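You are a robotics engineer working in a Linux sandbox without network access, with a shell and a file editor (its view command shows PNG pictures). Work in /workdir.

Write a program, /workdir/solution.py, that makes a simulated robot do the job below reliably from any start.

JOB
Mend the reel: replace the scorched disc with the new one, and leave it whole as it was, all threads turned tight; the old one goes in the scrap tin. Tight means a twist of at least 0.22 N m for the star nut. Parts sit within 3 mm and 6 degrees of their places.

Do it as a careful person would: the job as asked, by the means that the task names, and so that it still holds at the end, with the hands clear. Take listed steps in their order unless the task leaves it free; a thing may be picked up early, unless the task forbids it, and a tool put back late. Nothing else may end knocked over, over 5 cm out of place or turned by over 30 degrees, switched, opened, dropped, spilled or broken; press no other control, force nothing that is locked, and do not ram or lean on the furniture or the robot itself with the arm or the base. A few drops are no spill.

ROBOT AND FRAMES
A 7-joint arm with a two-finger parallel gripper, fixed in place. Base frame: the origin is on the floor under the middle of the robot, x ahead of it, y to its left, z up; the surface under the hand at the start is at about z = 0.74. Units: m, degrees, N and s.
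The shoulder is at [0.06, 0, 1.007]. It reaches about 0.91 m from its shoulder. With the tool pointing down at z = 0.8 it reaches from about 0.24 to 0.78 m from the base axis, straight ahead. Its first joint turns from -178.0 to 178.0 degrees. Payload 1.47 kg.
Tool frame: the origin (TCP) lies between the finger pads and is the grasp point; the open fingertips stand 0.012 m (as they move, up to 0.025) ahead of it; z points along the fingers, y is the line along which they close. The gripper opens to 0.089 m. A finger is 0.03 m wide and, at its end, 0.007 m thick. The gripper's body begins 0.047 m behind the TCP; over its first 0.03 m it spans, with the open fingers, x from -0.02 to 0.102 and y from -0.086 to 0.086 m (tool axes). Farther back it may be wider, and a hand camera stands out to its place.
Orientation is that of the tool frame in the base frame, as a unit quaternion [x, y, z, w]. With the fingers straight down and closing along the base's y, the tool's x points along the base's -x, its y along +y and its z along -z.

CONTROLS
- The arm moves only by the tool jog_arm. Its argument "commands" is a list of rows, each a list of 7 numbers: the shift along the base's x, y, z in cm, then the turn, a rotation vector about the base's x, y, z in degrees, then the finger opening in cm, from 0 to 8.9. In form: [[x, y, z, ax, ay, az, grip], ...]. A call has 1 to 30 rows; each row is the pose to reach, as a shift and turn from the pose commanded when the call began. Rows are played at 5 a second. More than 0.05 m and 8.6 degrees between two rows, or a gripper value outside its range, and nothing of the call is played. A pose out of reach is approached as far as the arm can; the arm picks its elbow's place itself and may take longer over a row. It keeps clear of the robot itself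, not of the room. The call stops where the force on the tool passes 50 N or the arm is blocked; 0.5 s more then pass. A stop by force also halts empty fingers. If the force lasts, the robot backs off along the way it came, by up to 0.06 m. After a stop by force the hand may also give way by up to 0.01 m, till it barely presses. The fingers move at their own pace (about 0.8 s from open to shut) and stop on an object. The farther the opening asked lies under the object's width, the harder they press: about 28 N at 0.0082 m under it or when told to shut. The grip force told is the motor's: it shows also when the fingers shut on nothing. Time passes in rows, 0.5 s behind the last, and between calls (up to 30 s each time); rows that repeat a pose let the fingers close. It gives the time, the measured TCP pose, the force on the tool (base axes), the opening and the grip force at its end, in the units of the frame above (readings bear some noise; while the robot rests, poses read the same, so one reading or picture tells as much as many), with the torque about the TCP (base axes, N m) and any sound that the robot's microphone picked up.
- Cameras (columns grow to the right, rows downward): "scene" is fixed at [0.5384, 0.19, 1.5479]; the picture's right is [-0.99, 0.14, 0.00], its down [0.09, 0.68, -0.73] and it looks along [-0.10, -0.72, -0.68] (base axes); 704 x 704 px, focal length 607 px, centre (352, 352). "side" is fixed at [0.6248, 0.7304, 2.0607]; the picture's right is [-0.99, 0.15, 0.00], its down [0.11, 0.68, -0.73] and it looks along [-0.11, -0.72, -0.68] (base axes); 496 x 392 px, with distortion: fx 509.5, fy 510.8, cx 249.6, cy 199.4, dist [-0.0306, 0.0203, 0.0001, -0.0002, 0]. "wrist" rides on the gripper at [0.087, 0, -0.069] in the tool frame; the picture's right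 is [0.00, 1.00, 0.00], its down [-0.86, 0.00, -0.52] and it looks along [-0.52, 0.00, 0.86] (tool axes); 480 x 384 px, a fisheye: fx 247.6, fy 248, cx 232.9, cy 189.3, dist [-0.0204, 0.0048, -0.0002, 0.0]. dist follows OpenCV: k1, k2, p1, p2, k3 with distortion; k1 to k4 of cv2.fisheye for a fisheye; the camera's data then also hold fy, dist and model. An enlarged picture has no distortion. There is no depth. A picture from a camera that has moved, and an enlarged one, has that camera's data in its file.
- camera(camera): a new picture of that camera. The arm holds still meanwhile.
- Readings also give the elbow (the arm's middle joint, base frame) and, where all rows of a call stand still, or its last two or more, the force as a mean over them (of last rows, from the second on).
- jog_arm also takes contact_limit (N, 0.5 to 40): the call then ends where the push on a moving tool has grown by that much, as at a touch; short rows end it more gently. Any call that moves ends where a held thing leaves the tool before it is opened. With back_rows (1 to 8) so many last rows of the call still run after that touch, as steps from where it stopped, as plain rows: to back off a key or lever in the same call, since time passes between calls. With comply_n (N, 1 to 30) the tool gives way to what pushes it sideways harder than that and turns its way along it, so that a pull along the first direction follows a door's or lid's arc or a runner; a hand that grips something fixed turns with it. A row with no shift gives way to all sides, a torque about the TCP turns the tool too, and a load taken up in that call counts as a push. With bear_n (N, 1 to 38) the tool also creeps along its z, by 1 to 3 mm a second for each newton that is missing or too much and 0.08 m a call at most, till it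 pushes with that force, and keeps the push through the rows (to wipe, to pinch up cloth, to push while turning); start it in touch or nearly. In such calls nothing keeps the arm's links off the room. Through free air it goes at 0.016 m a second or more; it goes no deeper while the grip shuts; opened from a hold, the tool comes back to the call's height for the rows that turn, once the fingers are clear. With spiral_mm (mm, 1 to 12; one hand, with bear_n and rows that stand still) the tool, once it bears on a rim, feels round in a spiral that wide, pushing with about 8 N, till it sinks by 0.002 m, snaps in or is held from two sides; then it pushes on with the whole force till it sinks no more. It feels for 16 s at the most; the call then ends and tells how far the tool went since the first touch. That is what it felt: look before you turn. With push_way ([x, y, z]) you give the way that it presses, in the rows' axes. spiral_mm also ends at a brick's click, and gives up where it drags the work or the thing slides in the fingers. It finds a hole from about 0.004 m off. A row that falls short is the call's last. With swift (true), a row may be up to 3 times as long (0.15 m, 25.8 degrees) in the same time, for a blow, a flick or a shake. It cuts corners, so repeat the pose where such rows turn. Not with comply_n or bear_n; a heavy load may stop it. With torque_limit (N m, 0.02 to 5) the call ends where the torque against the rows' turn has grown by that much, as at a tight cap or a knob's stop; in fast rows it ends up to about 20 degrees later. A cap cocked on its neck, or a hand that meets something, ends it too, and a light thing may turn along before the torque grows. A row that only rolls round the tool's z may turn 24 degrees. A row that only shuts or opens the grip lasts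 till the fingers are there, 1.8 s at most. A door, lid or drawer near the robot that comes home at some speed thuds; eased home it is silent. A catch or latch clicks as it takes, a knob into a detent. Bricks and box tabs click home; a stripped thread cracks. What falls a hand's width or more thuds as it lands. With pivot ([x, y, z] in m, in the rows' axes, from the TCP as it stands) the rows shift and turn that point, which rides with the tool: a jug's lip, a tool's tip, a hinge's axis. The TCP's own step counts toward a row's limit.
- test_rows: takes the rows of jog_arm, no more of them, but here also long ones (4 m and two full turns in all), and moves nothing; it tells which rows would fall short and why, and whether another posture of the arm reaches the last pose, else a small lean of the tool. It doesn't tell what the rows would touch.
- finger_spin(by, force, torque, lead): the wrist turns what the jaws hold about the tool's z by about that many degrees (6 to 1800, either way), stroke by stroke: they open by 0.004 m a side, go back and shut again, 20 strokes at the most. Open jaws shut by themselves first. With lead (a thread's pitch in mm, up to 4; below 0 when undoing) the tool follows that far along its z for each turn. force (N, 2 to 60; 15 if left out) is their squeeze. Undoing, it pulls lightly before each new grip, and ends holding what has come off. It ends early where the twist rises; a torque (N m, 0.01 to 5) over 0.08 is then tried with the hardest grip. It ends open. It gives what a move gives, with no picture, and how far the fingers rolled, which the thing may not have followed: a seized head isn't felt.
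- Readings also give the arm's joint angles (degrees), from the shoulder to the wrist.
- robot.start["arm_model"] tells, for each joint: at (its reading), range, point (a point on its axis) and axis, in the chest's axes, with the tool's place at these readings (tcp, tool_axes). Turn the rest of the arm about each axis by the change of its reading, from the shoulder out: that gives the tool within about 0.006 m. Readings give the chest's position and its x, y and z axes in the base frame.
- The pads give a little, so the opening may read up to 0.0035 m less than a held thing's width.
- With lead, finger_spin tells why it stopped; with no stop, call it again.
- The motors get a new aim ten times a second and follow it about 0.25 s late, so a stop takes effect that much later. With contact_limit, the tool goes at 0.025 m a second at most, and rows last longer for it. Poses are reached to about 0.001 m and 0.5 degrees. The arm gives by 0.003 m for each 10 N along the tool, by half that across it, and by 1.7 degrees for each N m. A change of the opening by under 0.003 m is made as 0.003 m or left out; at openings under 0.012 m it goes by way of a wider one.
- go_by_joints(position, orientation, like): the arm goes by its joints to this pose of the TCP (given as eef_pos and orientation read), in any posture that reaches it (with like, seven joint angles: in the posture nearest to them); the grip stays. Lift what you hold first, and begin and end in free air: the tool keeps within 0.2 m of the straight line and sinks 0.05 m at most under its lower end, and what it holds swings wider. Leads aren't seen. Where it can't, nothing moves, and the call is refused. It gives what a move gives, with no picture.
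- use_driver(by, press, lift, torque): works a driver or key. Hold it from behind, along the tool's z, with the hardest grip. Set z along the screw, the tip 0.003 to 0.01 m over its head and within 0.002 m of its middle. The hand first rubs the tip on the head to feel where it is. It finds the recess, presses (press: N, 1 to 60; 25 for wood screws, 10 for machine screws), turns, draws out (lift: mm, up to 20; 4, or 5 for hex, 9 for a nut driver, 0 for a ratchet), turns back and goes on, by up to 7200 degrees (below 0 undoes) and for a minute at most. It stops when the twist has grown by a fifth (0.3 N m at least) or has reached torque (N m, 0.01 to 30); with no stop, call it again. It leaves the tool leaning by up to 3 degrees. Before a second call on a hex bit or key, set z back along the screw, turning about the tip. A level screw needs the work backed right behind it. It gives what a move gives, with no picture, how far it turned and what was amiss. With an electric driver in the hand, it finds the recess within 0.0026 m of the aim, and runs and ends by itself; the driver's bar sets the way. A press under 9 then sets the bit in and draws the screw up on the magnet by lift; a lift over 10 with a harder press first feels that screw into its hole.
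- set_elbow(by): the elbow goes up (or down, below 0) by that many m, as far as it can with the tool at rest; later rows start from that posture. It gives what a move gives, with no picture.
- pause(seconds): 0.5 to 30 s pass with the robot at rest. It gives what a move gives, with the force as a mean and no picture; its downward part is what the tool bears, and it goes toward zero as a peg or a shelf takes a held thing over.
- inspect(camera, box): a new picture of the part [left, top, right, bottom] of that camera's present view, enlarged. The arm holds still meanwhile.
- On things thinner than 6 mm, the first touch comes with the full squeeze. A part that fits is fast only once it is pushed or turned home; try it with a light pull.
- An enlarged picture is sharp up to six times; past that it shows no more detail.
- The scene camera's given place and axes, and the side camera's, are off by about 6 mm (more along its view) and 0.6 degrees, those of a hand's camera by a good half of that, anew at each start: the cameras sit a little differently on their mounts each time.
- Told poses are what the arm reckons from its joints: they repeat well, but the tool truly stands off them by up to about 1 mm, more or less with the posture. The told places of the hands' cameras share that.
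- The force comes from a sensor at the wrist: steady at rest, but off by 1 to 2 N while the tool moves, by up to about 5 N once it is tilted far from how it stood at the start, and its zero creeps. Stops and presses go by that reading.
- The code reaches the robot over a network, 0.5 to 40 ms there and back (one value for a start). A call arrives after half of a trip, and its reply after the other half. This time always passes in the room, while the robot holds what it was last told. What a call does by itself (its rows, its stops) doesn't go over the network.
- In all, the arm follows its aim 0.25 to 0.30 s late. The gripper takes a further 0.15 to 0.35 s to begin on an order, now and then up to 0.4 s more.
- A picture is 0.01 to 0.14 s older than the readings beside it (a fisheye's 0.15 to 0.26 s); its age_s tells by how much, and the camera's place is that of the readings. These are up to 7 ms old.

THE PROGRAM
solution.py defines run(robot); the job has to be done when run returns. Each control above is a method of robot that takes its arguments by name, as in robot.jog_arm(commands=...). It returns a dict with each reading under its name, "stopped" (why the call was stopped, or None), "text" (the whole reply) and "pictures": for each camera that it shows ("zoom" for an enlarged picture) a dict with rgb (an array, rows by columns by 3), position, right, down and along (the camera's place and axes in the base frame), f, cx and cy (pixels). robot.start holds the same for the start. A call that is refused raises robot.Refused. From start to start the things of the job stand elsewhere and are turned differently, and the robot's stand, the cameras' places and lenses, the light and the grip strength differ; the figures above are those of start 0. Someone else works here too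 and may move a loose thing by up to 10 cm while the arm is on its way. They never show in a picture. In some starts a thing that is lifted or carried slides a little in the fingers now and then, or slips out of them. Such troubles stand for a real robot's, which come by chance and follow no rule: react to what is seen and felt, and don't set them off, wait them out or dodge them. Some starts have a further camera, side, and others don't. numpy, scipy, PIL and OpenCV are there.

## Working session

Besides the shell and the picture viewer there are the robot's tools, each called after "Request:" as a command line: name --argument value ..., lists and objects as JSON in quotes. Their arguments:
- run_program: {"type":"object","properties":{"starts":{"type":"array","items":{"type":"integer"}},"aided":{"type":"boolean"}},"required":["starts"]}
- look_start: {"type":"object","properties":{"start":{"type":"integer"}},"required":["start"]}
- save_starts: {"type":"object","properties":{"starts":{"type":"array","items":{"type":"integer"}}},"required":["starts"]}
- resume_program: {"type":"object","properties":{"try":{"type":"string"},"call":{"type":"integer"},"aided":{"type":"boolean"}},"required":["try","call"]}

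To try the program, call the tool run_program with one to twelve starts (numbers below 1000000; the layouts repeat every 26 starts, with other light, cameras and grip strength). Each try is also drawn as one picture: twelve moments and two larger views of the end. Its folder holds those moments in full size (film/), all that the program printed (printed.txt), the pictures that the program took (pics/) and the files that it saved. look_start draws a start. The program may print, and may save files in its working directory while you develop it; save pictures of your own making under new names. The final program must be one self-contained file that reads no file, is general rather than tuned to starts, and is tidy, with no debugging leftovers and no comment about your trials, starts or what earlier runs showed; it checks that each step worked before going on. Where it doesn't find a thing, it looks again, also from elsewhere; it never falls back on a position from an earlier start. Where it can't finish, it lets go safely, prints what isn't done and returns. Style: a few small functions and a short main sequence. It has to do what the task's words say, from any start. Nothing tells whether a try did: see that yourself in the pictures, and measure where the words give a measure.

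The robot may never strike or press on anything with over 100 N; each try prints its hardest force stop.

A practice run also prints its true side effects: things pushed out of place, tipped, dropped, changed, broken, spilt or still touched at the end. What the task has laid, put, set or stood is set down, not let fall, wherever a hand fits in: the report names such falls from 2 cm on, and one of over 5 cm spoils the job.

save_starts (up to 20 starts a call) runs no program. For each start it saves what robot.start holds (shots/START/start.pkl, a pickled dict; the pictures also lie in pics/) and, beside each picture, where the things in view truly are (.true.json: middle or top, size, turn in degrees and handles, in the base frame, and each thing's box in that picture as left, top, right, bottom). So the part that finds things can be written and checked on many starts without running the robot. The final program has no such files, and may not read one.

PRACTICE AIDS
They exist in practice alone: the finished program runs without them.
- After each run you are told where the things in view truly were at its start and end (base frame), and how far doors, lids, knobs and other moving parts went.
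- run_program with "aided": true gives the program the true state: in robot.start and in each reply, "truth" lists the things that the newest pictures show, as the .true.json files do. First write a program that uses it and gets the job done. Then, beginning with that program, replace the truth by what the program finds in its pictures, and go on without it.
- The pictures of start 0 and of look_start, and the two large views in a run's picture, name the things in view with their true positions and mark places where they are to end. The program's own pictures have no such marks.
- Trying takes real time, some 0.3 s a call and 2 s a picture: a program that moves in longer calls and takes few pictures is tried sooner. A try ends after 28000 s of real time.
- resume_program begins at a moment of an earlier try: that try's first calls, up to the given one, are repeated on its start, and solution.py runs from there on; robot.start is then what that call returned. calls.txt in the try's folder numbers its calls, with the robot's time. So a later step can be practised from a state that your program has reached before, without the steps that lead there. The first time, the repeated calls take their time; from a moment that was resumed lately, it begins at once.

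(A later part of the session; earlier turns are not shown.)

```bash
cd /workdir; md5sum solution.py; wc -l solution.py; ls runs | tail -20; cat solution.py | head -150
```

```text
56a7dbfc090241f221c430847346e0b3  solution.py
1014 solution.py
037_start52
037_start61
038_start45
038_start50
038_start52
038_start58
039_start44
039_start47
040_start64
040_start65
040_start66
040_start67
040_start68
040_start69
040_start70
040_start71
040_start72
040_start73
040_start74
040_start75
"""Mend the reel: swap its scorched drag disc for the new one and screw it together again."""
from collections import namedtuple
from contextlib import suppress
from itertools import islice

import cv2
import numpy as np
from scipy.optimize import least_squares
from scipy.spatial.distance import cdist
from scipy.spatial.transform import Rotation as Rot

TABLE = 0.74                        # height of the bench
SHOULDER = np.array([0.06, 0.0, 1.007])
UP = np.array([0.0, 0.0, 1.0])
CRUISE = TABLE + 0.165              # tool height at which the fingers and a small part clear the reel
TIN_FLOOR = 0.004                   # over the bench
BOARD, BACK_PLATE = 0.022, 0.028    # over the bench
THREAD = 0.007                      # how far the nut goes down from the first turn till it is tight
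THREAD_TURN = 6 * 360 + 47          # and how far it turns meanwhile
PITCH = 0.00125
STROKE = 240                        # degrees that the wrist turns the nut in one grip
TIGHT = 0.28                        # N m
LEVEL = 5                           # degrees of slant up to which a part counts as lying flat
TRIES = 10
ANGLES = np.radians(np.arange(0, 360, 4))
TILTS = [Rot.from_euler("ZYZ", [towards, tilt, 30], degrees=True)
         for tilt in (2, 16, 30, 44, 58, 89) for towards in range(0, 360, 5 if tilt > 60 else 15)]

# outline: radii of the top face at ANGLES; period: turn after which it looks the same (0: round);
# height: top face over the bench when it lies there; seat: the same on the spindle;
# width: between the fingers; bite: how far the fingertips go under the top face; wall: height of its rim.
Part = namedtuple("Part", "name colour outline period bore height seat width bite wall", defaults=[0] * 7)


def circle(radius):
    return np.full(len(ANGLES), radius)


STAR = 0.0190 + 0.0034 * np.cos(6 * ANGLES)
OBLONG = ((np.cos(ANGLES) / 0.065) ** 10 + (np.sin(ANGLES) / 0.05) ** 10) ** -0.1
NUT = Part("star nut", "brass", STAR, 60, 0.0042, 0.016, 0.117, 0.039, 0.0135, 0.010)
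SPRING = Part("spring pack", "blue", circle(0.0127), 0, 0.0064, 0.0135, 0.1015, 0.024, 0.0105, 0.0135)
COLLAR = Part("thrust collar", "steel", circle(0.0168), 0, 0.0064, 0.010, 0.088, 0.033, 0.008, 0.010)
SPOOL = Part("spool", "brass", circle(0.0159), 0, 0.0057, 0.044, 0.078, 0.032, 0.0095, 0.012)
OLD_DISC = Part("scorched disc", "dark", circle(0.0219), 0, 0.0064, 0.010, 0.051, 0.044, 0.0055, 0.010)
NEW_DISC = Part("new disc", "orange", circle(0.0219), 0, 0.0064, 0.010, 0.051, 0.044, 0.0055, 0.010)
BOSS = Part("star nut", "brass", circle(0.0092), 0, 0.0055, 0.016)
FLANGE = Part("spool", "maroon", circle(0.055), 0, 0, 0.032, 0.066)
TIN = Part("scrap tin", "red", OBLONG, 180, 0, 0.022)

# Heights over the bench of what a part may lie on.
LEVELS = (0, BOARD, BACK_PLATE, FLANGE.height, FLANGE.seat)

# Tests on warmth (log of red over blue), redness (log of red over green) and brightness.
COLOURS = {
    "brass": lambda warm, red, value: (warm > 0.3) & (red < 0.85) & (value > 60),
    "blue": lambda warm, red, value: warm < -0.3,
    "steel": lambda warm, red, value: (abs(warm) < 0.65) & (value > 60),
    "dark": lambda warm, red, value: (warm > -0.3) & (red < 0.8) & (value < 120),
    "orange": lambda warm, red, value: (warm > 0.45) & (red < 0.75) & (value > 85),
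    "maroon": lambda warm, red, value: (red > 0.25) & (red < 1.05) & (value < 135),
    "red": lambda warm, red, value: red > 0.9,
}

# Where a part's top face is, how it is turned, and how well its edges were seen (0 to 1).
Pose = namedtuple("Pose", "at rot score", defaults=[1.0])


class Trouble(Exception):
    """A step that could not be done."""


class Slip(Trouble):
    """A step that may work when the part is looked for and taken again."""


class Drop(Slip):
    """The held part has fallen out of the fingers."""


def spin(degrees):
    return Rot.from_euler("z", degrees, degrees=True)


def heading(rot):
    x = rot.apply([1.0, 0.0, 0.0])
    return np.degrees(np.arctan2(x[1], x[0]))


def slant(rot):
    """How far a part is out of level, in degrees."""
    return np.degrees(np.arccos(np.clip(rot.apply(UP)[2], -1, 1)))


def tilt_of(rot):
    """The shortest turn that gives a level part this slant."""
    return Rot.align_vectors([rot.apply(UP)], [UP])[0]


def wrap(angle, period=360):
    return (angle + period / 2) % period - period / 2


def point(xy, z):
    return np.array([xy[0], xy[1], z])


def apart(a, b):
    """Distance as seen from above."""
    return np.linalg.norm((a - b)[..., :2], axis=-1)


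# ---------------------------------------------------------------- seeing

def project(pic, points):
    """Pixel places of points in the base frame."""
    d = np.asarray(points, float) - pic["position"]
    depth = np.maximum(d @ pic["along"], 1e-3)
    x, y = d @ pic["right"] / depth, d @ pic["down"] / depth
    r, k = np.hypot(x, y) + 1e-9, pic.get("dist")
    if pic.get("model") == "fisheye":
        t = np.arctan(r)
        scale = t * np.polyval([*k[::-1], 1], t * t) / r
    else:
        scale = 1 if k is None else np.polyval([k[4], k[1], k[0], 1], np.minimum(r * r, 1))
    return np.stack([pic["cx"] + pic["f"] * x * scale, pic["cy"] + pic.get("fy", pic["f"]) * y * scale], -1)


def sample(pic, points, blur):
    """Colours at a grid of points, smoothed over `blur` metres, and which of them are in view."""
    uv = np.clip(project(pic, points) - 0.5, -9, 9999).astype(np.float32)
    distance = np.linalg.norm(points.mean((0, 1)) - pic["position"])
    image = cv2.GaussianBlur(pic["rgb"].astype(np.float32), (0, 0), max(0.3, blur * pic["f"] / distance))
    seen = ((uv > 0) & (uv < np.array(image.shape[1::-1]) - 1)).all(-1)
    return cv2.remap(image, uv[..., 0], uv[..., 1], cv2.INTER_LINEAR, borderMode=cv2.BORDER_REPLICATE), seen


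def edges_of(part):
    """Points and outward normals, as complex numbers, of the rim and bore of a part's top face."""
    rings = [part.outline * np.exp(1j * ANGLES)] + [part.bore * np.exp(-1j * ANGLES)] * (part.bore > 0)
    normals = np.concatenate([-1j * (np.roll(ring, -1) - np.roll(ring, 1)) for ring in rings])
    return np.concatenate(rings), normals / abs(normals)


def has_colour(part, image):
    red, green, blue = np.moveaxis(image + 5, -1, 0)
    return COLOURS[part.colour](np.log(red / blue), np.log(red / green), image.max(-1))


def template(part, rot, view, step, m):
```

```bash
cd /workdir; ls runs/040_start66 runs/040_start71; for s in 66 68 70 71 74; do echo "== $s"; cat runs/040_start$s/printed.txt; done; sed -n 150,620p solution.py
```

```text
runs/040_start66:
calls.txt
film
film.png
pics
printed.txt
solution.py

runs/040_start71:
calls.txt
film
film.png
pics
printed.txt
solution.py
== 66
the spool left the fingers; trying again
the new disc left the fingers; trying again
the new disc left the fingers; trying again
the new disc had to be moved to a clear spot first; trying again
The reel is mended, and the scorched disc is in the scrap tin.
== 68
the spring pack left the fingers; trying again
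The reel is mended, and the scorched disc is in the scrap tin.
== 70
the spring pack left the fingers; trying again
The reel is mended, and the scorched disc is in the scrap tin.
== 71
the scorched disc did not go down into the tin; trying again
The reel is mended, and the scorched disc is in the scrap tin.
== 74
the fingers missed the spring pack; trying again
The reel is mended, and the scorched disc is in the scrap tin.
def template(part, rot, view, step, m):
    """A part's edge directions and body as seen along `view`, on a level grid of `m` cells to each side."""
    points, normals = edges_of(part)
    weights = np.where(np.arange(len(points)) < len(ANGLES), 2.0, 1.0)
    places, tangents = rot.apply(flat(points)), rot.apply(flat(1j * normals))
    if slant(rot) > 1:
        wall = (weights > 1) & (rot.apply(flat(normals)) @ view < 0)
        places = np.vstack([places, places[wall] - rot.apply(part.wall * UP)])
        tangents, weights = np.vstack([tangents, tangents[wall]]), np.r_[weights, weights[wall]]
    places = ((view + places) * view[2] / (view[2] + places[:, 2:]) - view)[:, :2]
    tangents = (tangents - tangents[:, 2:] / view[2] * view)[:, :2]
    cells, tangents = np.clip(np.rint(places / step) + m, 0, 2 * m).astype(np.int32), tangents @ [1, 1j] + 1e-9
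    edges, body = np.zeros((2 * m + 1,) * 2, complex), np.zeros((2 * m + 1,) * 2)
    np.add.at(edges, (cells[:, 1], cells[:, 0]), -tangents ** 2 / abs(tangents) * weights / (weights @ abs(tangents)))
    cv2.fillConvexPoly(body, cv2.convexHull(cells), 1)
    return edges, body / body.sum()


def matches(pic, part, near, half, tilted=False):
    """Matches of a part at the height of `near` and within `half` metres of it, the best first."""
    size, view = part.outline.max(), near - pic["position"]
    step = size / (20 if half < 0.1 else 12)
    m = int((1 + 0.6 * tilted) * size / step) + 2
    grid = np.arange(-int(half / step) - m, int(half / step) + m + 1) * step
    places = near + np.stack([*np.meshgrid(grid, grid), np.zeros((len(grid),) * 2)], -1)
    image, seen = sample(pic, places, step / 2)
    dy, dx = np.gradient(cv2.GaussianBlur(np.log(image + 30), (0, 0), 0.8), axis=(0, 1))
    field = ((dx + 1j * dy) ** 2).sum(-1) * seen
    field /= abs(field) + 0.04 ** 2
    tint = (has_colour(part, image) & seen).astype(np.float32)
    turns = [rot for rot in TILTS if rot.apply(UP) @ view < -0.38 * np.linalg.norm(view)] if tilted else spins(part)
    scores, chosen = np.full(seen.shape, -1.0), np.zeros(seen.shape, int)
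    for n, rot in enumerate(turns):
        edges, body = template(part, rot, view, step, m)
        layer = cv2.filter2D(field.real, -1, edges.real) + cv2.filter2D(field.imag, -1, edges.imag)
        layer *= np.clip(cv2.filter2D(tint, -1, body) / 0.5, 0, 1)
        scores, chosen = np.maximum(scores, layer), np.where(layer > scores, n, chosen)
    scores = np.pad(scores[m:-m, m:-m], m, constant_values=-1)
    while True:
        row, column = np.unravel_index(scores.argmax(), scores.shape)
        yield Pose(places[row, column], turns[chosen[row, column]], scores[row, column])
        scores[max(row - m, 0):row + m, max(column - m, 0):column + m] = -1


def spins(part):
    return [spin(yaw) for yaw in range(0, part.period or 1, 5)]


def match(pic, part, near, half, tilted=False):
    return next(matches(pic, part, near, half, tilted))


def best(poses):
    return max(poses, key=lambda pose: pose.score)


def flat(z):
    return np.stack([z.real, z.imag, np.zeros(z.shape)], -1)


def trace(pic, part, pose, reach):
    """Pixels of the strongest edges within `reach` of the posed outline, their directions and weights."""
    points, normals = edges_of(part)
    offsets = np.linspace(-reach, reach, 41)
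    places = pose.at + flat(points[:, None] + normals[:, None] * offsets) @ pose.rot.as_matrix().T
    image, seen = sample(pic, places, 0.00015)
    strength = np.linalg.norm(np.gradient(np.sqrt(image), axis=1), axis=2) * seen
    peak = strength.argmax(1)
    found = places[np.arange(len(points)), peak]
    pixels = project(pic, found)
    along = project(pic, found + pose.rot.apply(flat(normals * 1e-3j))) - pixels
    across = along[:, ::-1] * [1, -1] / np.linalg.norm(along, axis=1)[:, None]
    view = pose.at - pic["position"]
    shows_chamfer = pose.rot.apply(flat(normals)) @ view < -0.25 * np.linalg.norm(view)
    weights = ((peak > 0) & (peak < 40) & seen.all(1)) * np.where(shows_chamfer, 0.3, 1.0)
    return pixels, across * np.linalg.norm(view) / pic["f"], weights


def misfit(pic, part, pose, traced):
    """Gaps between the traced edges and the posed outline, scaled so that stray ones count little."""
    pixels, across, weights = traced
    gaps = ((project(pic, pose.at + pose.rot.apply(flat(edges_of(part)[0]))) - pixels) * across).sum(1) / 1e-4
    return weights * np.sign(gaps) * np.sqrt(np.log1p(gaps ** 2)) / 4


def nudge(pose, x):
    return Pose(pose.at + x[:3], Rot.from_rotvec(x[3:6]) * pose.rot)


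def refine(pic, part, guess, height_doubt=0.0003, tilt_doubt=0.001):
    """Fit a pose to a part's edges; height and tilt may leave the guess by about their doubts."""
    doubt = np.array([0.01, 0.01, height_doubt, tilt_doubt, tilt_doubt, 0.2 if part.period else 0.001])
    x = np.zeros(6)
    for reach in (0.002, 0.0012, 0.0008):
        traced = trace(pic, part, nudge(guess, x), reach)
        x = least_squares(lambda v: np.r_[misfit(pic, part, nudge(guess, v), traced), v / doubt], x, x_scale=doubt).x
    pose = nudge(guess, x)
    weights = traced[2]
    return pose._replace(score=np.mean(abs(misfit(pic, part, pose, traced)) < 0.35 * weights))


def crossing(pics, points, weights):
    """Where the lines of sight through these points meet."""
    rays = [(at - pic["position"]) / np.linalg.norm(at - pic["position"]) for pic, at in zip(pics, points)]
    across = [weight * (1.01 * np.eye(3) - np.outer(ray, ray)) for ray, weight in zip(rays, weights)]
    return np.linalg.solve(sum(across), sum(matrix @ at for matrix, at in zip(across, points)))


def passing(pic, at, upright):
    """Where the line of sight through `at` comes closest to a vertical line."""
    ray = at - pic["position"]
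    return at + ray * ((upright - at)[:2] @ ray[:2]) / (ray[:2] @ ray[:2])


def knob_line(pic, spool, tilt=Rot.identity()):
    """Heading of the line through the spool's two white knobs."""
    towards = np.angle(complex(*(pic["position"] - spool)[:2]))
    angles = towards + np.radians(np.arange(-105, 106))
    places = spool + flat(np.exp(1j * angles)[:, None] * np.linspace(0.036, 0.044, 5)) @ tilt.as_matrix().T
    image, seen = sample(pic, places, 0.0005)
    white = (image.min(-1) * seen).mean(1)
    knob = (white > (np.median(white) + white.max()) / 2).astype(float)
    middle = np.convolve(knob, np.ones(21), "same").argmax()
    near = abs(np.arange(len(angles)) - middle) < 20
    return np.degrees(np.average(angles, weights=knob * near + 1e-9))


def on_flange(pic, hub):
    """Whether the spool's maroon flange is seen round that place."""
    image, seen = sample(pic, hub + flat(0.028 * np.exp(1j * ANGLES))[None] - SPOOL.wall * UP, 0.001)
    return (has_colour(FLANGE, image) & seen).mean() > 0.3


def remount(pic, mount):
    """A hand-camera picture with its camera shifted and turned by `mount`, in the tool's axes."""
    tool = pic["tool"]
    turn = Rot.from_rotvec(tool.apply(mount[3:]))
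    axes = {name: turn.apply(pic[name]) for name in ("right", "down", "along")}
    return {**pic, **axes, "position": pic["position"] + tool.apply(mount[:3])}


def fit_mount(views, nut):
    """The hand camera's mounting error and the nut's pose that explain all views of the nut."""
    doubt = np.array([0.02, 0.02, 0.0001, 0.001, 0.001, 0.2] + [0.004] * 3 + [0.006] * 3)
    x = np.zeros(12)
    poses = [refine(pic, NUT, match(pic, NUT, nut.at, 0.025)._replace(rot=nut.rot), 0.004, 0.01) for pic in views]
    traces = [trace(pic, NUT, pose, 0.0008) for pic, pose in zip(views, poses)]

    def errors(v):
        gaps = [misfit(remount(pic, v[6:]), NUT, nudge(nut, v), traced) for pic, traced in zip(views, traces)]
        return np.concatenate(gaps + [v / doubt])

    def offsets(v):
        gaps = [project(remount(pic, v[6:]), nut.at + v[:3]) - project(pic, pose.at) for pic, pose in zip(views, poses)]
        return np.concatenate(gaps + [v / doubt])

    x = least_squares(offsets, x, x_scale=doubt).x
    for _ in range(3):
        x = least_squares(errors, x, x_scale=doubt).x
        traces = [trace(remount(pic, x[6:]), NUT, nudge(nut, x), 0.0008) for pic in views]
    agreement = min(np.mean(abs(gaps) < 0.35 * traced[2])
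                    for gaps, traced in zip(np.split(errors(x)[:-12], len(views)), traces))
    return x[6:], nudge(nut, x)._replace(score=agreement)


# ---------------------------------------------------------------- moving

def down(yaw, lean=0):
    """The tool pointing down, with its camera side at heading `yaw`, leaning about its y axis."""
    return spin(yaw) * Rot.from_euler("xy", [180, 0], degrees=True) * Rot.from_euler("y", lean, degrees=True)


def bearing(at):
    return np.degrees(np.arctan2(at[1] - SHOULDER[1], at[0] - SHOULDER[0]))


def wrist_angle(at, rot):
    return wrap(bearing(at) - heading(rot))


def reaches(at, rot):
    """Whether the arm's wrist, which is set back and inward from the tool, gets there."""
    axis, out = rot.apply(UP), at - SHOULDER
    side = out - (out @ axis) * axis
    return np.linalg.norm(out - 0.247 * axis - 0.076 * side / np.linalg.norm(side)) < 0.645


def within_reach(at, rot):
    """The nearest place at that height, towards the robot, that the tool gets to."""
    inward = spin(bearing(at)).apply([-0.002, 0, 0])
    return next((at + n * inward for n in range(200) if reaches(at + n * inward, rot)), at)


def lookout(towards, out):
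    """A tool pose high over the bench, at that bearing and distance from the shoulder."""
    return point(SHOULDER + spin(towards).apply([out, 0, 0]), TABLE + 0.31), down(towards + 90)


def grasp_depth(part):
    """How far a held part's top face lies ahead of the TCP; the fingertips advance as they close."""
    return np.sqrt(0.055 ** 2 - (part.width / 2 - 0.009) ** 2) - 0.03 - part.bite


class Arm:
    """The robot, with the commanded pose kept track of and the hand camera calibrated."""

    def __init__(self, robot):
        self.robot, self.reading = robot, robot.start
        self.at, self.rot = self.measured()
        self.grip = 0.089
        self.mount = np.zeros(6)
        self.held = None
        self.cameras = sorted(robot.start["pictures"], key=lambda camera: camera != "wrist")

    def measured(self):
        return np.array(self.reading["eef_pos"]), Rot.from_quat(self.reading["orientation"])

    def call(self, name, **arguments):
        reply = getattr(self.robot, name)(**arguments)
        if "eef_pos" in reply:
            self.reading = reply
        if self.held and self.reading["opening"] < self.held.width - 0.005:
            part, self.held = self.held, None
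            self.at, self.rot = self.measured()
            raise Drop(f"the {part.name} left the fingers")
        return reply

    def unfold(self, towards):
        """Bring the hand to the lookout at that bearing, in the plain elbow-up posture."""
        at, rot = lookout(towards, 0.55)
        self.call("go_by_joints", position=at.tolist(), orientation=rot.as_quat().tolist(),
                  like=[float(towards), 15, 0, 85, 0, 80, -90])
        self.at, self.rot = at, rot

    def straighten(self):
        """Bring the elbow back over the hand if it has wandered far to the side."""
        towards = bearing(self.at)
        if abs(self.reading["joint angles"][0] - towards) > (125 if self.held else 55):
            self.move(within_reach(point(self.at, max(self.at[2], TABLE + 0.22)), self.rot))
            self.move(*lookout(towards, 0.48))  # the upper arm stands upright here, so it can swivel
            with suppress(self.robot.Refused):
                self.unfold(towards)

    def move(self, at=None, rot=None, grip=None, pace=0.04, roll=8, pivot=(0, 0, 0), hold=0, **limits):
        """Go straight to a pose, turning about the tool point `pivot`. Returns why it stopped, if it did."""
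        at, rot = self.at if at is None else at, self.rot if rot is None else rot
        self.grip = self.grip if grip is None else min(grip, 0.089)
        at0, rot0 = self.at, self.rot
        yaw = wrap(bearing(at) - bearing(at0)) - wrist_angle(at, rot) + wrist_angle(at0, rot0)
        lean0, lean = [(r * down(heading(r)).inv()).as_rotvec() for r in (rot0, rot)]
        start, way = at0 + rot0.apply(pivot), at + rot.apply(pivot) - at0 - rot0.apply(pivot)

        def on_the_way(share):
            turned = Rot.from_rotvec(lean0 + share * (lean - lean0)) * down(heading(rot0) + share * yaw)
            return start + share * way - turned.apply(pivot), turned

        count = np.ceil(max(1, np.linalg.norm(way) / pace, abs(yaw) / roll + np.linalg.norm(lean - lean0) / 0.14))
        shares = np.r_[np.arange(1, count + 1) / count, np.ones(hold)]
        for batch in np.array_split(shares, np.ceil(len(shares) / 30)):
            rows = [[*(100 * (p - self.at)), *(r * self.rot.inv()).as_rotvec(degrees=True), 100 * self.grip]
                    for p, r in map(on_the_way, batch)]
            reply = self.call("jog_arm", commands=np.array(rows).tolist(), **limits)
            self.at, self.rot = on_the_way(batch[-1])
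            stopped = reply["stopped"] or ("out of reach" in reply["text"] and "out of reach")
            if stopped:
                self.at, self.rot = self.measured()
                if "row's line" in stopped and np.linalg.norm(way) > 0.002:
                    self.at, self.rot = on_the_way(np.clip((self.at - at0) @ way / (way @ way), 0, 1))
                return stopped
        if "bear_n" in limits:
            self.at, self.rot = self.measured()
        return None

    def shift(self, height, **options):
        return self.move(self.at + height * UP, **options)

    def swing(self, rot, pivot):
        """Turn the tool about its point `pivot`."""
        if self.move(self.at + self.rot.apply(pivot) - rot.apply(pivot), rot, pivot=pivot, contact_limit=15):
            raise Slip("the hand had no room to lean")

    def travel(self, at, rot, grip=None):
        """Go to a pose by way of the cruising height, unless it is close by, and go down warily."""
        legs = [(at, rot)]
        if apart(at, self.at) > 0.02 or (rot * self.rot.inv()).magnitude() > 0.3:
            self.straighten()
            height = CRUISE + 0.03 * (self.held is SPOOL)
            legs = [(point(self.at, max(height, self.at[2])), self.rot), (point(at, max(height, at[2])), rot)] + legs
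        for place, turn in legs:
            place = within_reach(place, turn)
            if np.linalg.norm(place - self.at) > 0.0005 or (turn * self.rot.inv()).magnitude() > 0.005 or grip:
                limits = {"contact_limit": 10} if place[2] < min(CRUISE, self.at[2] - 0.002) else {}
                stopped, grip = self.move(place, turn, grip, **limits), None
                if stopped:
                    raise Slip(f"the way was cut short ({stopped})")

    def settle(self):
        """Let the arm come to rest; if it has given way at some touch, reckon from where it now is."""
        self.call("pause", seconds=0.5)
        if np.linalg.norm(self.measured()[0] - self.at) > 0.0025:
            self.at = self.measured()[0]

    def picture(self, camera="wrist", centre=None, half=0.0):
        """A new picture, enlarged to `half` metres round `centre` if that is given."""
        self.settle()
        if centre is None:
            pic = self.call("camera", camera=camera)["pictures"][camera]
        else:
            pic = self.call("inspect", camera=camera, box=self.box(centre, half))["pictures"]["zoom"]
        return remount({**pic, "tool": self.measured()[1]}, self.mount) if camera == "wrist" else pic

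    def box(self, centre, half):
        """The part of the hand camera's view that shows `half` metres round a point."""
        start = self.robot.start
        at, rot = self.measured()
        as_at_start = start["eef_pos"] + (Rot.from_quat(start["orientation"]) * rot.inv()).apply(
            centre + flat(half * np.exp(1j * ANGLES)) - at)
        pixels = project(start["pictures"]["wrist"], as_at_start)
        size = start["pictures"]["wrist"]["rgb"].shape[1::-1]
        low = np.clip(pixels.min(0) - 8, 0, np.array(size) - 40)
        return [int(v) for v in (*low, *np.clip(pixels.max(0) + 8, low + 40, size))]



# ---------------------------------------------------------------- the bench

class Bench:
    """Where the reel stands, where each loose thing was last seen or felt, and which grips have just missed."""

    def __init__(self, nut, knobs):
        self.axis = point(nut.at, TABLE)
        self.back = bearing(nut.at) + wrap(knobs + 90 - bearing(nut.at), 180)
        self.home = down(self.back + 90)
        self.seen = {part.name: self.seat(part) for part in (SPRING, COLLAR, SPOOL, OLD_DISC)}
        self.seen[NUT.name] = nut
        self.star = heading(nut.rot)
        self.felt, self.missed = [], []

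    def seat(self, part):
        return Pose(self.axis + part.seat * UP, spin(self.back + 90))

    def on_spindle(self, pose):
        return apart(pose.at, self.axis) < 0.005

    def floor(self, part, at):
        """How high over the bench the spool, back plate or board is that bears a part at that place."""
        behind, beside, _ = spin(-self.back).apply(at - self.axis)
        spool = self.seen[SPOOL.name].at
        if part is not SPOOL and apart(at, spool) < 0.055:
            return spool[2] - SPOOL.wall - TABLE
        if apart(at, self.axis) < 0.06:
            return BACK_PLATE
        return BOARD if abs(behind - 0.015) < 0.09 and abs(beside) < 0.08 else 0

    def open_to_hand(self, at):
        """Whether a place is in reach and clear of the leaflet behind the reel."""
        behind, beside, _ = spin(-self.back).apply(at - self.axis)
        return 0.25 < apart(at, SHOULDER) < 0.9 and (behind < 0.13 or abs(beside) > 0.17)

    def weigh(self, part, pose):
        """A match with its score lowered where the reel or another part could be taken for this one."""
        others = [seen.at for name, seen in self.seen.items() if name not in (part.name, TIN.name)]
        trust = 0.7 if apart(np.array(others), pose.at).min() < 0.015 else 0.82 if self.floor(part, pose.at) else 1
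        return pose if self.on_spindle(pose) else pose._replace(score=trust * pose.score)

    def obstacles(self, but):
        """Points on the upper edges of everything but that part."""
        ring = flat(np.exp(1j * ANGLES))
        square = ring / abs(ring).max(1, keepdims=True)
        board, foot = square * [0.09, 0.08, 0] + [0.015, 0, BOARD], square * [0.015, 0.04, 0] + [0.088, 0, 0.032]
        fixed = np.vstack([board, foot, 0.06 * ring + BACK_PLATE * UP, 0.005 * ring + NUT.seat * UP])
        points = [self.axis + spin(self.back).apply(fixed), *self.felt]
        for part in (NUT, SPRING, COLLAR, SPOOL, OLD_DISC, NEW_DISC, TIN):
            if part.name in self.seen and part.name != but.name:
                edges = [ring * part.outline[:, None]]
                if part is SPOOL:
                    edges += [0.055 * ring - 0.012 * UP] + [0.007 * ring + [x, 0, 0.012] for x in (-0.04, 0.04)]
                points.append(self.seen[part.name].at + self.seen[part.name].rot.apply(np.vstack(edges)))
        return np.vstack(points)

    def free_spot(self, part, room=0.05):
        """The nearest place on the robot's side of the reel with that much room round the part."""
        room += (FLANGE if part is SPOOL else part).outline.max()
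        offsets = np.mgrid[-0.28:0.001:0.01, -0.3:0.301:0.01, 0:1].reshape(3, -1).T
        spots = self.axis + spin(self.back).apply(offsets)
        gaps = cdist(spots[:, :2], self.obstacles(part)[:, :2]).min(1)
        distance, far = apart(spots, self.axis), apart(spots, SHOULDER)
        cost = distance + 10 * np.maximum(room - gaps, 0) + (distance < 0.1) + (far < 0.36) + (far > 0.66)
        return Pose(spots[cost.argmin()] + part.height * UP, spin(self.back + 90))

    def clearest(self, part, at, turns):
        """Of these orientations of the tool round a part, the one that keeps it clearest of the rest."""
        others = self.obstacles(part) - at

        def cost(rot):
            x, y, z = rot.inv().apply(others).T
            fingers = np.maximum(abs(x) - 0.015, abs(y) - part.width / 2 - 0.02 + 0.2 * z)
            body = np.max([x - 0.11, -x - np.where(z < -0.07, 0.065, 0.02), abs(y) - 0.086], axis=0)
            pinch = np.max(0.01 - fingers, where=z < 0.025, initial=0)
            bump = np.max(0.02 - body, where=z < -0.035, initial=0)
            corners = at + rot.apply([[a, b, -0.047] for a in (-0.03, 0.11) for b in (-0.086, 0.086)])
            behind = max(0, spin(-self.back).apply(corners - self.axis)[:, 0].max() - 0.11)
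            low = max(0, TABLE + 0.02 - corners[:, 2].min())
            awkward = 0.03 * max(0, abs(wrist_angle(at, rot)) - 152) + (not reaches(at + 0.05 * UP, rot))
            unusual = 0.005 * (180 - slant(rot) + (rot * self.home.inv()).magnitude())
            tried = 0.2 * sum(abs(wrap(heading(rot) - yaw, 180)) < 15 for yaw in self.missed)
            return 20 * (pinch + bump + low) + behind + awkward + unusual + tried

        return min(turns, key=cost)

    def grip_turn(self, part, pose):
        """The tool's orientation for taking a part there; across its level diameter if it leans."""
        period = 180 if part is SPOOL or LEVEL < slant(pose.rot) < 120 else part.period or 10
        tilt = tilt_of(pose.rot) if part is SPOOL else Rot.identity()
        yaws = heading(tilt.inv() * pose.rot if period > 10 else self.home) + np.arange(0, 360, period)
        if self.on_spindle(pose):
            return down(min(yaws, key=lambda yaw: abs(wrap(yaw - heading(self.home)))))
        at = pose.at + tilt.apply(grasp_depth(part) * UP)
        leans = [0] if reaches(at + 0.05 * UP, self.home) else range(-24, 25, 2)
        return self.clearest(part, at, [tilt * down(yaw, lean) for yaw in yaws for lean in leans])


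# ---------------------------------------------------------------- finding

def reel_guesses(arm):
    """Places where the cameras show something like the spool, with the arm in one place after another."""
    for towards in (None, 0, -45, 45):
        if towards is not None:
            arm.unfold(towards)
        middle = point(SHOULDER + [0.4, 0, 0], TABLE + FLANGE.seat)
        found = [match(arm.picture(camera), FLANGE, middle, 0.65) for camera in arm.cameras]
        yield from (pose.at for pose in sorted(found, key=lambda pose: -pose.score)
                    if pose.score > 0.4 and 0.4 < apart(pose.at, SHOULDER) < 0.8)


def survey(arm):
    """Find the reel, and calibrate the hand camera on its nut from two opposite sides."""
    for guess in reel_guesses(arm):
        arm.unfold(bearing(guess))
        arm.move(within_reach(point(guess, TABLE + 0.23), arm.rot), grip=0.089)
        pic = arm.picture(centre=point(guess, TABLE + NUT.seat), half=0.1)
        nut = match(pic, NUT, point(guess, TABLE + NUT.seat), 0.08)
        if nut.score < 0.6:
            continue
        spool = point(nut.at, TABLE + SPOOL.seat)
        views, home = [], Bench(nut, knob_line(pic, spool)).home
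        for height, side in ((0.06, 180), (0.012, 180), (0.012, 0), (0.06, 0)):
            arm.move(nut.at + height * UP, spin(side) * home, roll=20 if len(views) == 2 else 8)
            views.append(arm.picture(centre=nut.at, half=0.05))
        mount, nut = fit_mount(views, refine(pic, NUT, nut))
        if nut.score > 0.5:
            arm.mount = mount
            return Bench(nut, knob_line(remount(views[-1], mount), point(nut.at, TABLE + SPOOL.seat)))
        arm.shift(0.05)
    raise Trouble("the reel was not found")


def resting(pic, bench, part, near, half):
    """Matches of a level part that lies on something or is threaded on the spindle, the best first."""
    found = [pose for level in LEVELS
             for pose in islice(matches(pic, part, point(near, TABLE + level + part.height), half), 3)
             if abs(bench.floor(part, pose.at) - level) < 0.003 and apart(pose.at, bench.axis) > 0.004 + part.width / 2]
    if part.bore and apart(near, bench.axis) < 1.5 * half:
        found.append(best(match(pic, part, bench.axis + height * UP, 0.003)
                          for height in np.arange(part.seat, NUT.seat + part.height, 0.006)))
    found = [pose for pose in found if bench.open_to_hand(pose.at) and (part is not SPOOL or on_flange(pic, pose.at))]
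    return sorted((bench.weigh(part, pose) for pose in found), key=lambda pose: -pose.score)


def glance(bench, pics, parts):
    """Note where these pictures show these things on the bench."""
```

```bash
cd /workdir; sed -n 620,1020p solution.py
```

```text
    """Note where these pictures show these things on the bench."""
    for part in parts:
        pose = best(match(pic, part, bench.axis + part.height * UP, 0.5) for pic in pics)
        if pose.score > 0.7 and bench.open_to_hand(pose.at):
            bench.seen[part.name] = pose


def guesses(arm, bench, part):
    """Places to look for a thing: where it was last, then what the cameras show from several sides."""
    if part.name in bench.seen:
        yield bench.seen[part.name]
    last = bench.seen.get(part.name, bench.seat(part)).at
    around = [bench.axis + spin(bench.back).apply([-0.1, beside, 0]) for beside in (-0.25, 0, 0.25)]
    for place, side in [(last, 90), (last, -90)] + [(place, side) for place in around for side in (90, -90)]:
        arm.travel(point(place, TABLE + 0.28), down(bearing(place) + side), None if arm.held else 0.089)
        for camera in arm.cameras:
            found = resting(arm.picture(camera), bench, part, place, 0.35)
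            yield from (pose for pose in found[:2] if pose.score > 0.38)


def sightings(arm, bench, part):
    """Hover over each guess in turn, and yield the rough poses of what may be the thing."""
    for guess in guesses(arm, bench, part):
        rot = bench.grip_turn(arm.held or part, guess._replace(rot=spin(heading(guess.rot))))
        arm.travel(point(guess.at, max(guess.at[2] + 0.11, CRUISE)), rot, None if arm.held else 0.089)
        pic = arm.picture(centre=guess.at, half=0.11)
        found = resting(pic, bench, part, guess.at, 0.09)
        yield from (turned(pic, part, pose) for pose in found[:2] if pose.score > 0.24)


def turned(pic, part, pose):
    """The pose with the spool's turn read from its knobs."""
    if part is not SPOOL:
        return pose
    return pose._replace(rot=tilt_of(pose.rot) * spin(knob_line(pic, pose.at, tilt_of(pose.rot))))


def close_look(arm, bench, part, rough):
    """A level part's exact pose, from close above a rough one."""
    arm.travel(rough.at + 0.055 * UP, bench.grip_turn(part, rough), part.width + 0.02)
    pic = arm.picture(centre=rough.at, half=0.055)
    pose = best([rough._replace(score=0), *resting(pic, bench, part, rough.at, 0.025)])
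    if bench.on_spindle(pose) and pose.score:
        height = max(passing(pic, pose.at, bench.axis)[2] - TABLE, part.seat)
        pose = match(pic, part, bench.axis + height * UP, 0.003)._replace(score=pose.score)
    elif part is NUT and match(pic, BOSS, pose.at, 0.008).score > 0.37:
        star = refine(pic, NUT, match(pic, NUT, pose.at + (NUT.wall - NUT.height) * UP, 0.008))
        return Pose(star.at - NUT.wall * UP, star.rot * Rot.from_euler("ZX", [30, 180], degrees=True), pose.score)
    return turned(pic, part, refine(pic, part, pose))._replace(score=pose.score)


def side_looks(arm, bench, part, rough):
    """The pose of a part that leans or stands on edge, from looks at a slant from four sides."""
    near, pics = rough.at + 0.008 * UP, []
    for side in (90, 135, -135, -90):
        rot = down(bench.back + side)
        arm.travel(point(near + rot.apply([0.09, 0, 0]), CRUISE + 0.01), rot, 0.089)
        pics.append(arm.picture(centre=near, half=0.06))
    for half in (0.025, 0.01):
        poses = [match(pic, part, near, half, tilted=True) for pic in pics]
        middle = crossing(pics, [pose.at - pose.rot.apply(part.wall / 2 * UP) for pose in poses],
                          [pose.score ** 8 + 1e-9 for pose in poses])
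        pic, pose = max(zip(pics, poses), key=lambda pair: pair[1].score)
        near = middle + pose.rot.apply(part.wall / 2 * UP)
    return turned(pic, part, Pose(near, pose.rot * spin(-30 * (slant(pose.rot) > LEVEL)), pose.score))


def find(arm, bench, part):
    """Hover over a part, wherever and however it now lies, and return its pose."""
    for rough in sightings(arm, bench, part):
        pose = close_look(arm, bench, part, rough)
        if 0.2 < pose.score < 0.75 and not bench.on_spindle(rough):
            tilted = bench.weigh(part, side_looks(arm, bench, part, rough))
            agrees = slant(tilted.rot) < LEVEL and apart(tilted.at, pose.at) < 0.004
            pose = pose._replace(score=tilted.score) if agrees else tilted
        if pose.score > (0.4 if bench.on_spindle(pose) else 0.44 if slant(pose.rot) > 60 else 0.48):
            bench.seen[part.name] = pose
            return pose
    raise Trouble(f"the {part.name} was not found")


def find_tin(arm, bench):
    for pose in sightings(arm, bench, TIN):
        if pose.score > 0.5:
            bench.seen[TIN.name] = pose
            return pose
    raise Trouble("the scrap tin was not found")


# ---------------------------------------------------------------- handling

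def close_on(arm, part):
    arm.move(grip=part.width - 0.01, hold=1)
    if abs(arm.reading["opening"] - part.width) > 0.004:
        let_go(arm, part)
        raise Slip(f"the fingers missed the {part.name}")
    arm.held = part


def let_go(arm, part, play=0.016):
    arm.held = None
    arm.move(grip=part.width + play)


def grasp(arm, bench, part, at, rot):
    """Lower the open fingers round a part and close them; where they land on something, try further out."""
    aside = rot.apply([0.009, 0, 0])
    for place in (at, at + aside * np.sign(aside @ (at - bench.axis))):
        arm.travel(place - rot.apply(0.03 * UP), rot, part.width + 0.016)
        arm.move(place, pace=0.005, contact_limit=3)
        stop = arm.measured()[0]
        if stop[2] < place[2] + 0.0018:
            break
        arm.move(stop + 0.002 * UP)
    bench.missed.append(heading(rot))
    close_on(arm, part)
    bench.missed.clear()


def tip_over(arm, bench, part, leans):
    """Carry the held part to a clear spot, and set it down there once at each of these leans of the tool."""
    spot, middle = bench.free_spot(part, 0.1), grasp_depth(part) * UP
    turns = [down(bearing(spot.at) + side, 70) for side in (70, 90, 110, -70, -90, -110)]
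    yaw = heading(bench.clearest(part, spot.at + 0.02 * UP, turns))
    arm.travel(spot.at + 0.05 * UP, down(yaw))
    for lean in leans:
        if not arm.held:
            arm.swing(down(yaw), middle)
            arm.shift(-0.004)
            close_on(arm, part)
            arm.shift(0.012)
        arm.swing(down(yaw, lean), middle)
        arm.shift(-0.06, pace=0.005, contact_limit=3)
        let_go(arm, part, 0.008)
    bench.seen[part.name] = spot
    arm.shift(0.06)


def lay_flat(arm, bench, part, pose, crosswise):
    """Lay flat a part that leans, stands on edge or lies upside down.

    With `crosswise` it is gripped at right angles to the usual way, and only carried clear.
    """
    centre, on_edge = pose.at - pose.rot.apply(part.wall / 2 * UP), 60 < slant(pose.rot) < 120
    width, bite, start, leans = part.width / 2 + part.outline.max(), 0.005, 0, [45 * on_edge]
    if slant(pose.rot) > 120:
        bite, start, leans = 0.0015, -12, [70, 45]
    if crosswise:
        width, start, leans, pose = part.height if on_edge else width, 0, [0], Pose(centre, spin(90) * pose.rot)
    part = part._replace(width=width, bite=bite)
    rot = bench.grip_turn(part, pose) * Rot.from_euler("y", start, degrees=True)
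    grasp(arm, bench, part, centre - rot.apply(grasp_depth(part) * UP), rot)
    tip_over(arm, bench, part, leans)


def take(arm, bench, part):
    """Find a part, grip it and lift it free."""
    pose = find(arm, bench, part)
    hemmed_in = len(bench.missed) % 3 == 2 and not bench.on_spindle(pose)
    if part is not SPOOL and (hemmed_in or slant(pose.rot) > LEVEL):
        lay_flat(arm, bench, part, pose, crosswise=hemmed_in)
        raise Slip(f"the {part.name} had to be moved to a clear spot first")
    if bench.on_spindle(pose):
        pose = pose._replace(at=point(bench.axis, pose.at[2]))
    rot = bench.grip_turn(part, pose)
    grasp(arm, bench, part, pose.at - rot.apply(grasp_depth(part) * UP), rot)
    at = arm.at
    if part is NUT and bench.on_spindle(pose):
        unscrew(arm, bench)
    elif arm.shift(0.02, pace=0.005, contact_limit=12):
        arm.move(at)
        let_go(arm, part)
        raise Slip(f"the {part.name} did not come up")


def in_hand(arm, part):
    """The held part's pose in the tool frame."""
    at, rot = arm.measured()
    top = at + rot.apply(grasp_depth(part) * UP)
    pic = arm.picture(centre=top, half=0.048 if part is SPOOL else part.outline.max() + 0.012)
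    guess = match(pic, part, top, 0.005)
    if guess.score < 0.45:
        guess = match(pic, part, top, 0.015)
    pose = refine(pic, part, guess, 0.0005, 0.1)
    if np.linalg.norm(pose.at - top) > 0.0012:
        pose = refine(pic, part, guess, 0.005, 0.2)
    pose = turned(pic, part, pose)
    at, rot = arm.measured()
    return Pose(rot.inv().apply(pose.at - at), rot.inv() * pose.rot, pose.score)


def bring(arm, part, top, rot):
    """Hold the part level over a place, its top face at `top`. Returns its pose in the tool frame."""
    arm.travel(top - rot.apply(grasp_depth(part) * UP), rot)
    held = in_hand(arm, part)
    if 2 < slant(rot * held.rot) < 20:
        rot = tilt_of(rot * held.rot).inv() * rot
    if part is SPOOL:
        rot = spin(wrap(heading(rot) - heading(rot * held.rot), 180)) * rot
    arm.move(top - rot.apply(held.at), rot)
    return held


def gap_over(arm, held, height):
    """How far the held part's top face is over that height."""
    at, rot = arm.measured()
    return (at + rot.apply(held.at))[2] - height


def lower(arm, held, height):
    """Lower the held part till it rests, and tell how far its top face then is over `height`."""
    arm.shift(-gap_over(arm, held, height) - 0.008, pace=0.005, contact_limit=3)
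    return gap_over(arm, held, height)


def lands(arm, part, spot, rot):
    """Lower the held part onto a spot, and tell whether it got all the way down."""
    return lower(arm, bring(arm, part, spot.at + 0.03 * UP, rot), spot.at[2]) < 0.007


def leave(arm, bench, part, place):
    """Let go of a part that rests at its place, and return where it is then seen."""
    let_go(arm, part)
    bench.seen[part.name] = place._replace(rot=spin(heading(arm.rot)))
    arm.travel(point(arm.at, max(CRUISE, arm.at[2] + 0.04)), arm.rot)
    return find(arm, bench, part)


def park(arm, bench, part):
    """Set the held part down on the bench, trying another spot if it comes down on something."""
    for _ in range(3):
        spot = bench.free_spot(part)
        if lands(arm, part, spot, bench.home):
            break
        bench.felt.append(spot.at)
    if bench.on_spindle(leave(arm, bench, part, spot)):
        raise Slip(f"the {part.name} is still on the spindle")


def scrap(arm, bench, part):
    spot = Pose(point(find_tin(arm, bench).at, TABLE + TIN_FLOOR + part.height), spin(0))
    if not lands(arm, part, spot, bench.grip_turn(part, spot)):
        raise Slip(f"the {part.name} did not go down into the tin")
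    pose, tin = leave(arm, bench, part, spot), find_tin(arm, bench)
    if (abs(tin.rot.inv().apply(pose.at - tin.at)[:2]) > [0.045, 0.03]).any() or pose.at[2] > spot.at[2] + 0.008:
        raise Slip(f"the {part.name} is not in the tin")


def check_seat(bench, part, pose):
    seat = bench.seat(part)
    askew = part is SPOOL and abs(wrap(heading(pose.rot) - heading(seat.rot), 180)) > 4
    if askew or not bench.on_spindle(pose) or abs(pose.at[2] - seat.at[2]) > 0.003:
        raise Slip(f"the {part.name} does not sit in its place")


def over_spindle(arm, bench, part, rot):
    return bring(arm, part, bench.axis + (NUT.seat + part.height + 0.008) * UP, rot)


def slide_on(arm, held, height):
    """Lower the held part along the spindle to that height, feeling for the way where it catches."""
    gap = lower(arm, held, height)
    for _ in range(3):
        if gap > 0.0012:
            arm.move(hold=1, bear_n=5, spiral_mm=3)
            gap = lower(arm, held, height)
    if gap > 0.006:
        raise Slip(f"the {arm.held.name} stuck {1000 * gap:.0f} mm too high")


def fit(arm, bench, part):
    seat = bench.seat(part)
    slide_on(arm, over_spindle(arm, bench, part, bench.home), seat.at[2])
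    check_seat(bench, part, leave(arm, bench, part, seat))


# ---------------------------------------------------------------- the thread

def turn_nut(arm, to, middle=grasp_depth(NUT) * UP, **options):
    """Turn the nut about its `middle` in the tool frame to a wrist angle, following the thread."""
    turn = wrist_angle(arm.at, arm.rot) - to
    rot = spin(turn) * arm.rot
    at = arm.at + arm.rot.apply(middle) - rot.apply(middle) + turn / 360 * PITCH * UP
    return arm.move(at, rot, pivot=middle, **options)


def regrip(arm, bench, to):
    """Open, roll back by whole flats to about that wrist angle, and close on the nut again."""
    let_go(arm, NUT)
    turn = 60 * np.round((wrist_angle(arm.at, arm.rot) - to) / 60)
    arm.move(point(bench.axis, arm.at[2]), down(heading(arm.rot) + turn), roll=20)
    close_on(arm, NUT)


def nut_is_caught(arm):
    """Whether the thread holds the nut against a light pull; a free nut comes up by 12 mm."""
    at = arm.at
    caught = bool(arm.shift(0.012, pace=0.002, contact_limit=4))
    if caught:
        arm.move(at)
    return caught


def unscrew(arm, bench):
    for _ in range(16):
        if not nut_is_caught(arm):
            return
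        regrip(arm, bench, STROKE / 2)
        turn_nut(arm, -STROKE / 2, roll=20)
    let_go(arm, NUT)
    raise Trouble("the star nut does not come off")


def twist(arm):
    return np.mean([arm.call("pause", seconds=0.5)["torque"][2] for _ in range(4)])


def tighten(arm, zero):
    """Turn the nut on in small steps while the wrist can; tell whether it then holds the twist asked."""
    while wrist_angle(arm.at, arm.rot) < STROKE / 2 + 20:
        turn_nut(arm, wrist_angle(arm.at, arm.rot) + 4)
        if arm.reading["torque"][2] - zero > 1.3 * TIGHT:
            if twist(arm) - zero > TIGHT or arm.reading["opening"] > NUT.width + 0.0015:
                return True
    return False


def screw_on(arm, bench, part):
    """Start the nut on the thread so that its star will end as it stood, and turn it tight."""
    yaw = bearing(bench.axis) + STROKE / 2
    held = over_spindle(arm, bench, part, down(yaw + wrap(bench.star + THREAD_TURN - yaw, NUT.period)))
    if np.linalg.norm(held.at[:2]) > 0.0025 or 180 - slant(held.rot) > 4:
        raise Slip("the star nut sits askew in the fingers")
    zero = twist(arm)
    slide_on(arm, held, TABLE + NUT.seat + THREAD)
    turn_nut(arm, STROKE / 2, held.at, roll=12)
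    if not nut_is_caught(arm):
        raise Slip("the star nut did not catch the thread")
    bench.seen[NUT.name] = bench.seat(NUT)
    for _ in range(16):
        regrip(arm, bench, -STROKE / 2)
        if turn_nut(arm, STROKE / 2, roll=15, torque_limit=0.15) and tighten(arm, zero):
            return check_seat(bench, part, leave(arm, bench, part, bench.seat(part)))
    let_go(arm, part)
    raise Trouble("the star nut does not get tight")


# ---------------------------------------------------------------- the job

STEPS = [(NUT, park), (SPRING, park), (COLLAR, park), (SPOOL, park), (OLD_DISC, scrap),
         (NEW_DISC, fit), (SPOOL, fit), (COLLAR, fit), (SPRING, fit), (NUT, screw_on)]
WORDS = {park: "take off the {}", scrap: "put the {} in the tin", fit: "fit the {}", screw_on: "screw the {} tight"}


def shift_part(arm, bench, part, put):
    """Take a part and put it somewhere. After a slip, set it down if need be and take it afresh."""
    for _ in range(TRIES):
        try:
            if arm.held and put is not park:
                park(arm, bench, part)
            if not arm.held:
                take(arm, bench, part)
            return put(arm, bench, part)
        except Slip as slip:
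            print(f"{slip}; trying again")
            if isinstance(slip, Drop):
                bench.seen[part.name] = Pose(point(arm.at, TABLE + part.height), spin(heading(arm.rot)))
    raise Trouble(f"the {part.name} could not be put in place")


def withdraw(arm, bench):
    """Set down what is still held, and take the hand clear."""
    try:
        if arm.held:
            park(arm, bench, arm.held)
    except (Trouble, arm.robot.Refused):
        part, arm.held = arm.held, None
        if part:
            arm.shift(-0.25, pace=0.005, contact_limit=3)
            let_go(arm, part)
    arm.move(within_reach(point(arm.at, TABLE + 0.25), arm.rot))


def run(robot):
    arm, bench, steps = Arm(robot), None, list(STEPS)
    try:
        bench = survey(arm)
        glance(bench, robot.start["pictures"].values(), (TIN, NEW_DISC))
        while steps:
            shift_part(arm, bench, *steps[0])
            steps.pop(0)
        print("The reel is mended, and the scorched disc is in the scrap tin.")
    except (Trouble, robot.Refused) as trouble:
        print(f"Stopped: {trouble}. Not done:", "; ".join(WORDS[put].format(part.name) for part, put in steps))
    withdraw(arm, bench)
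```

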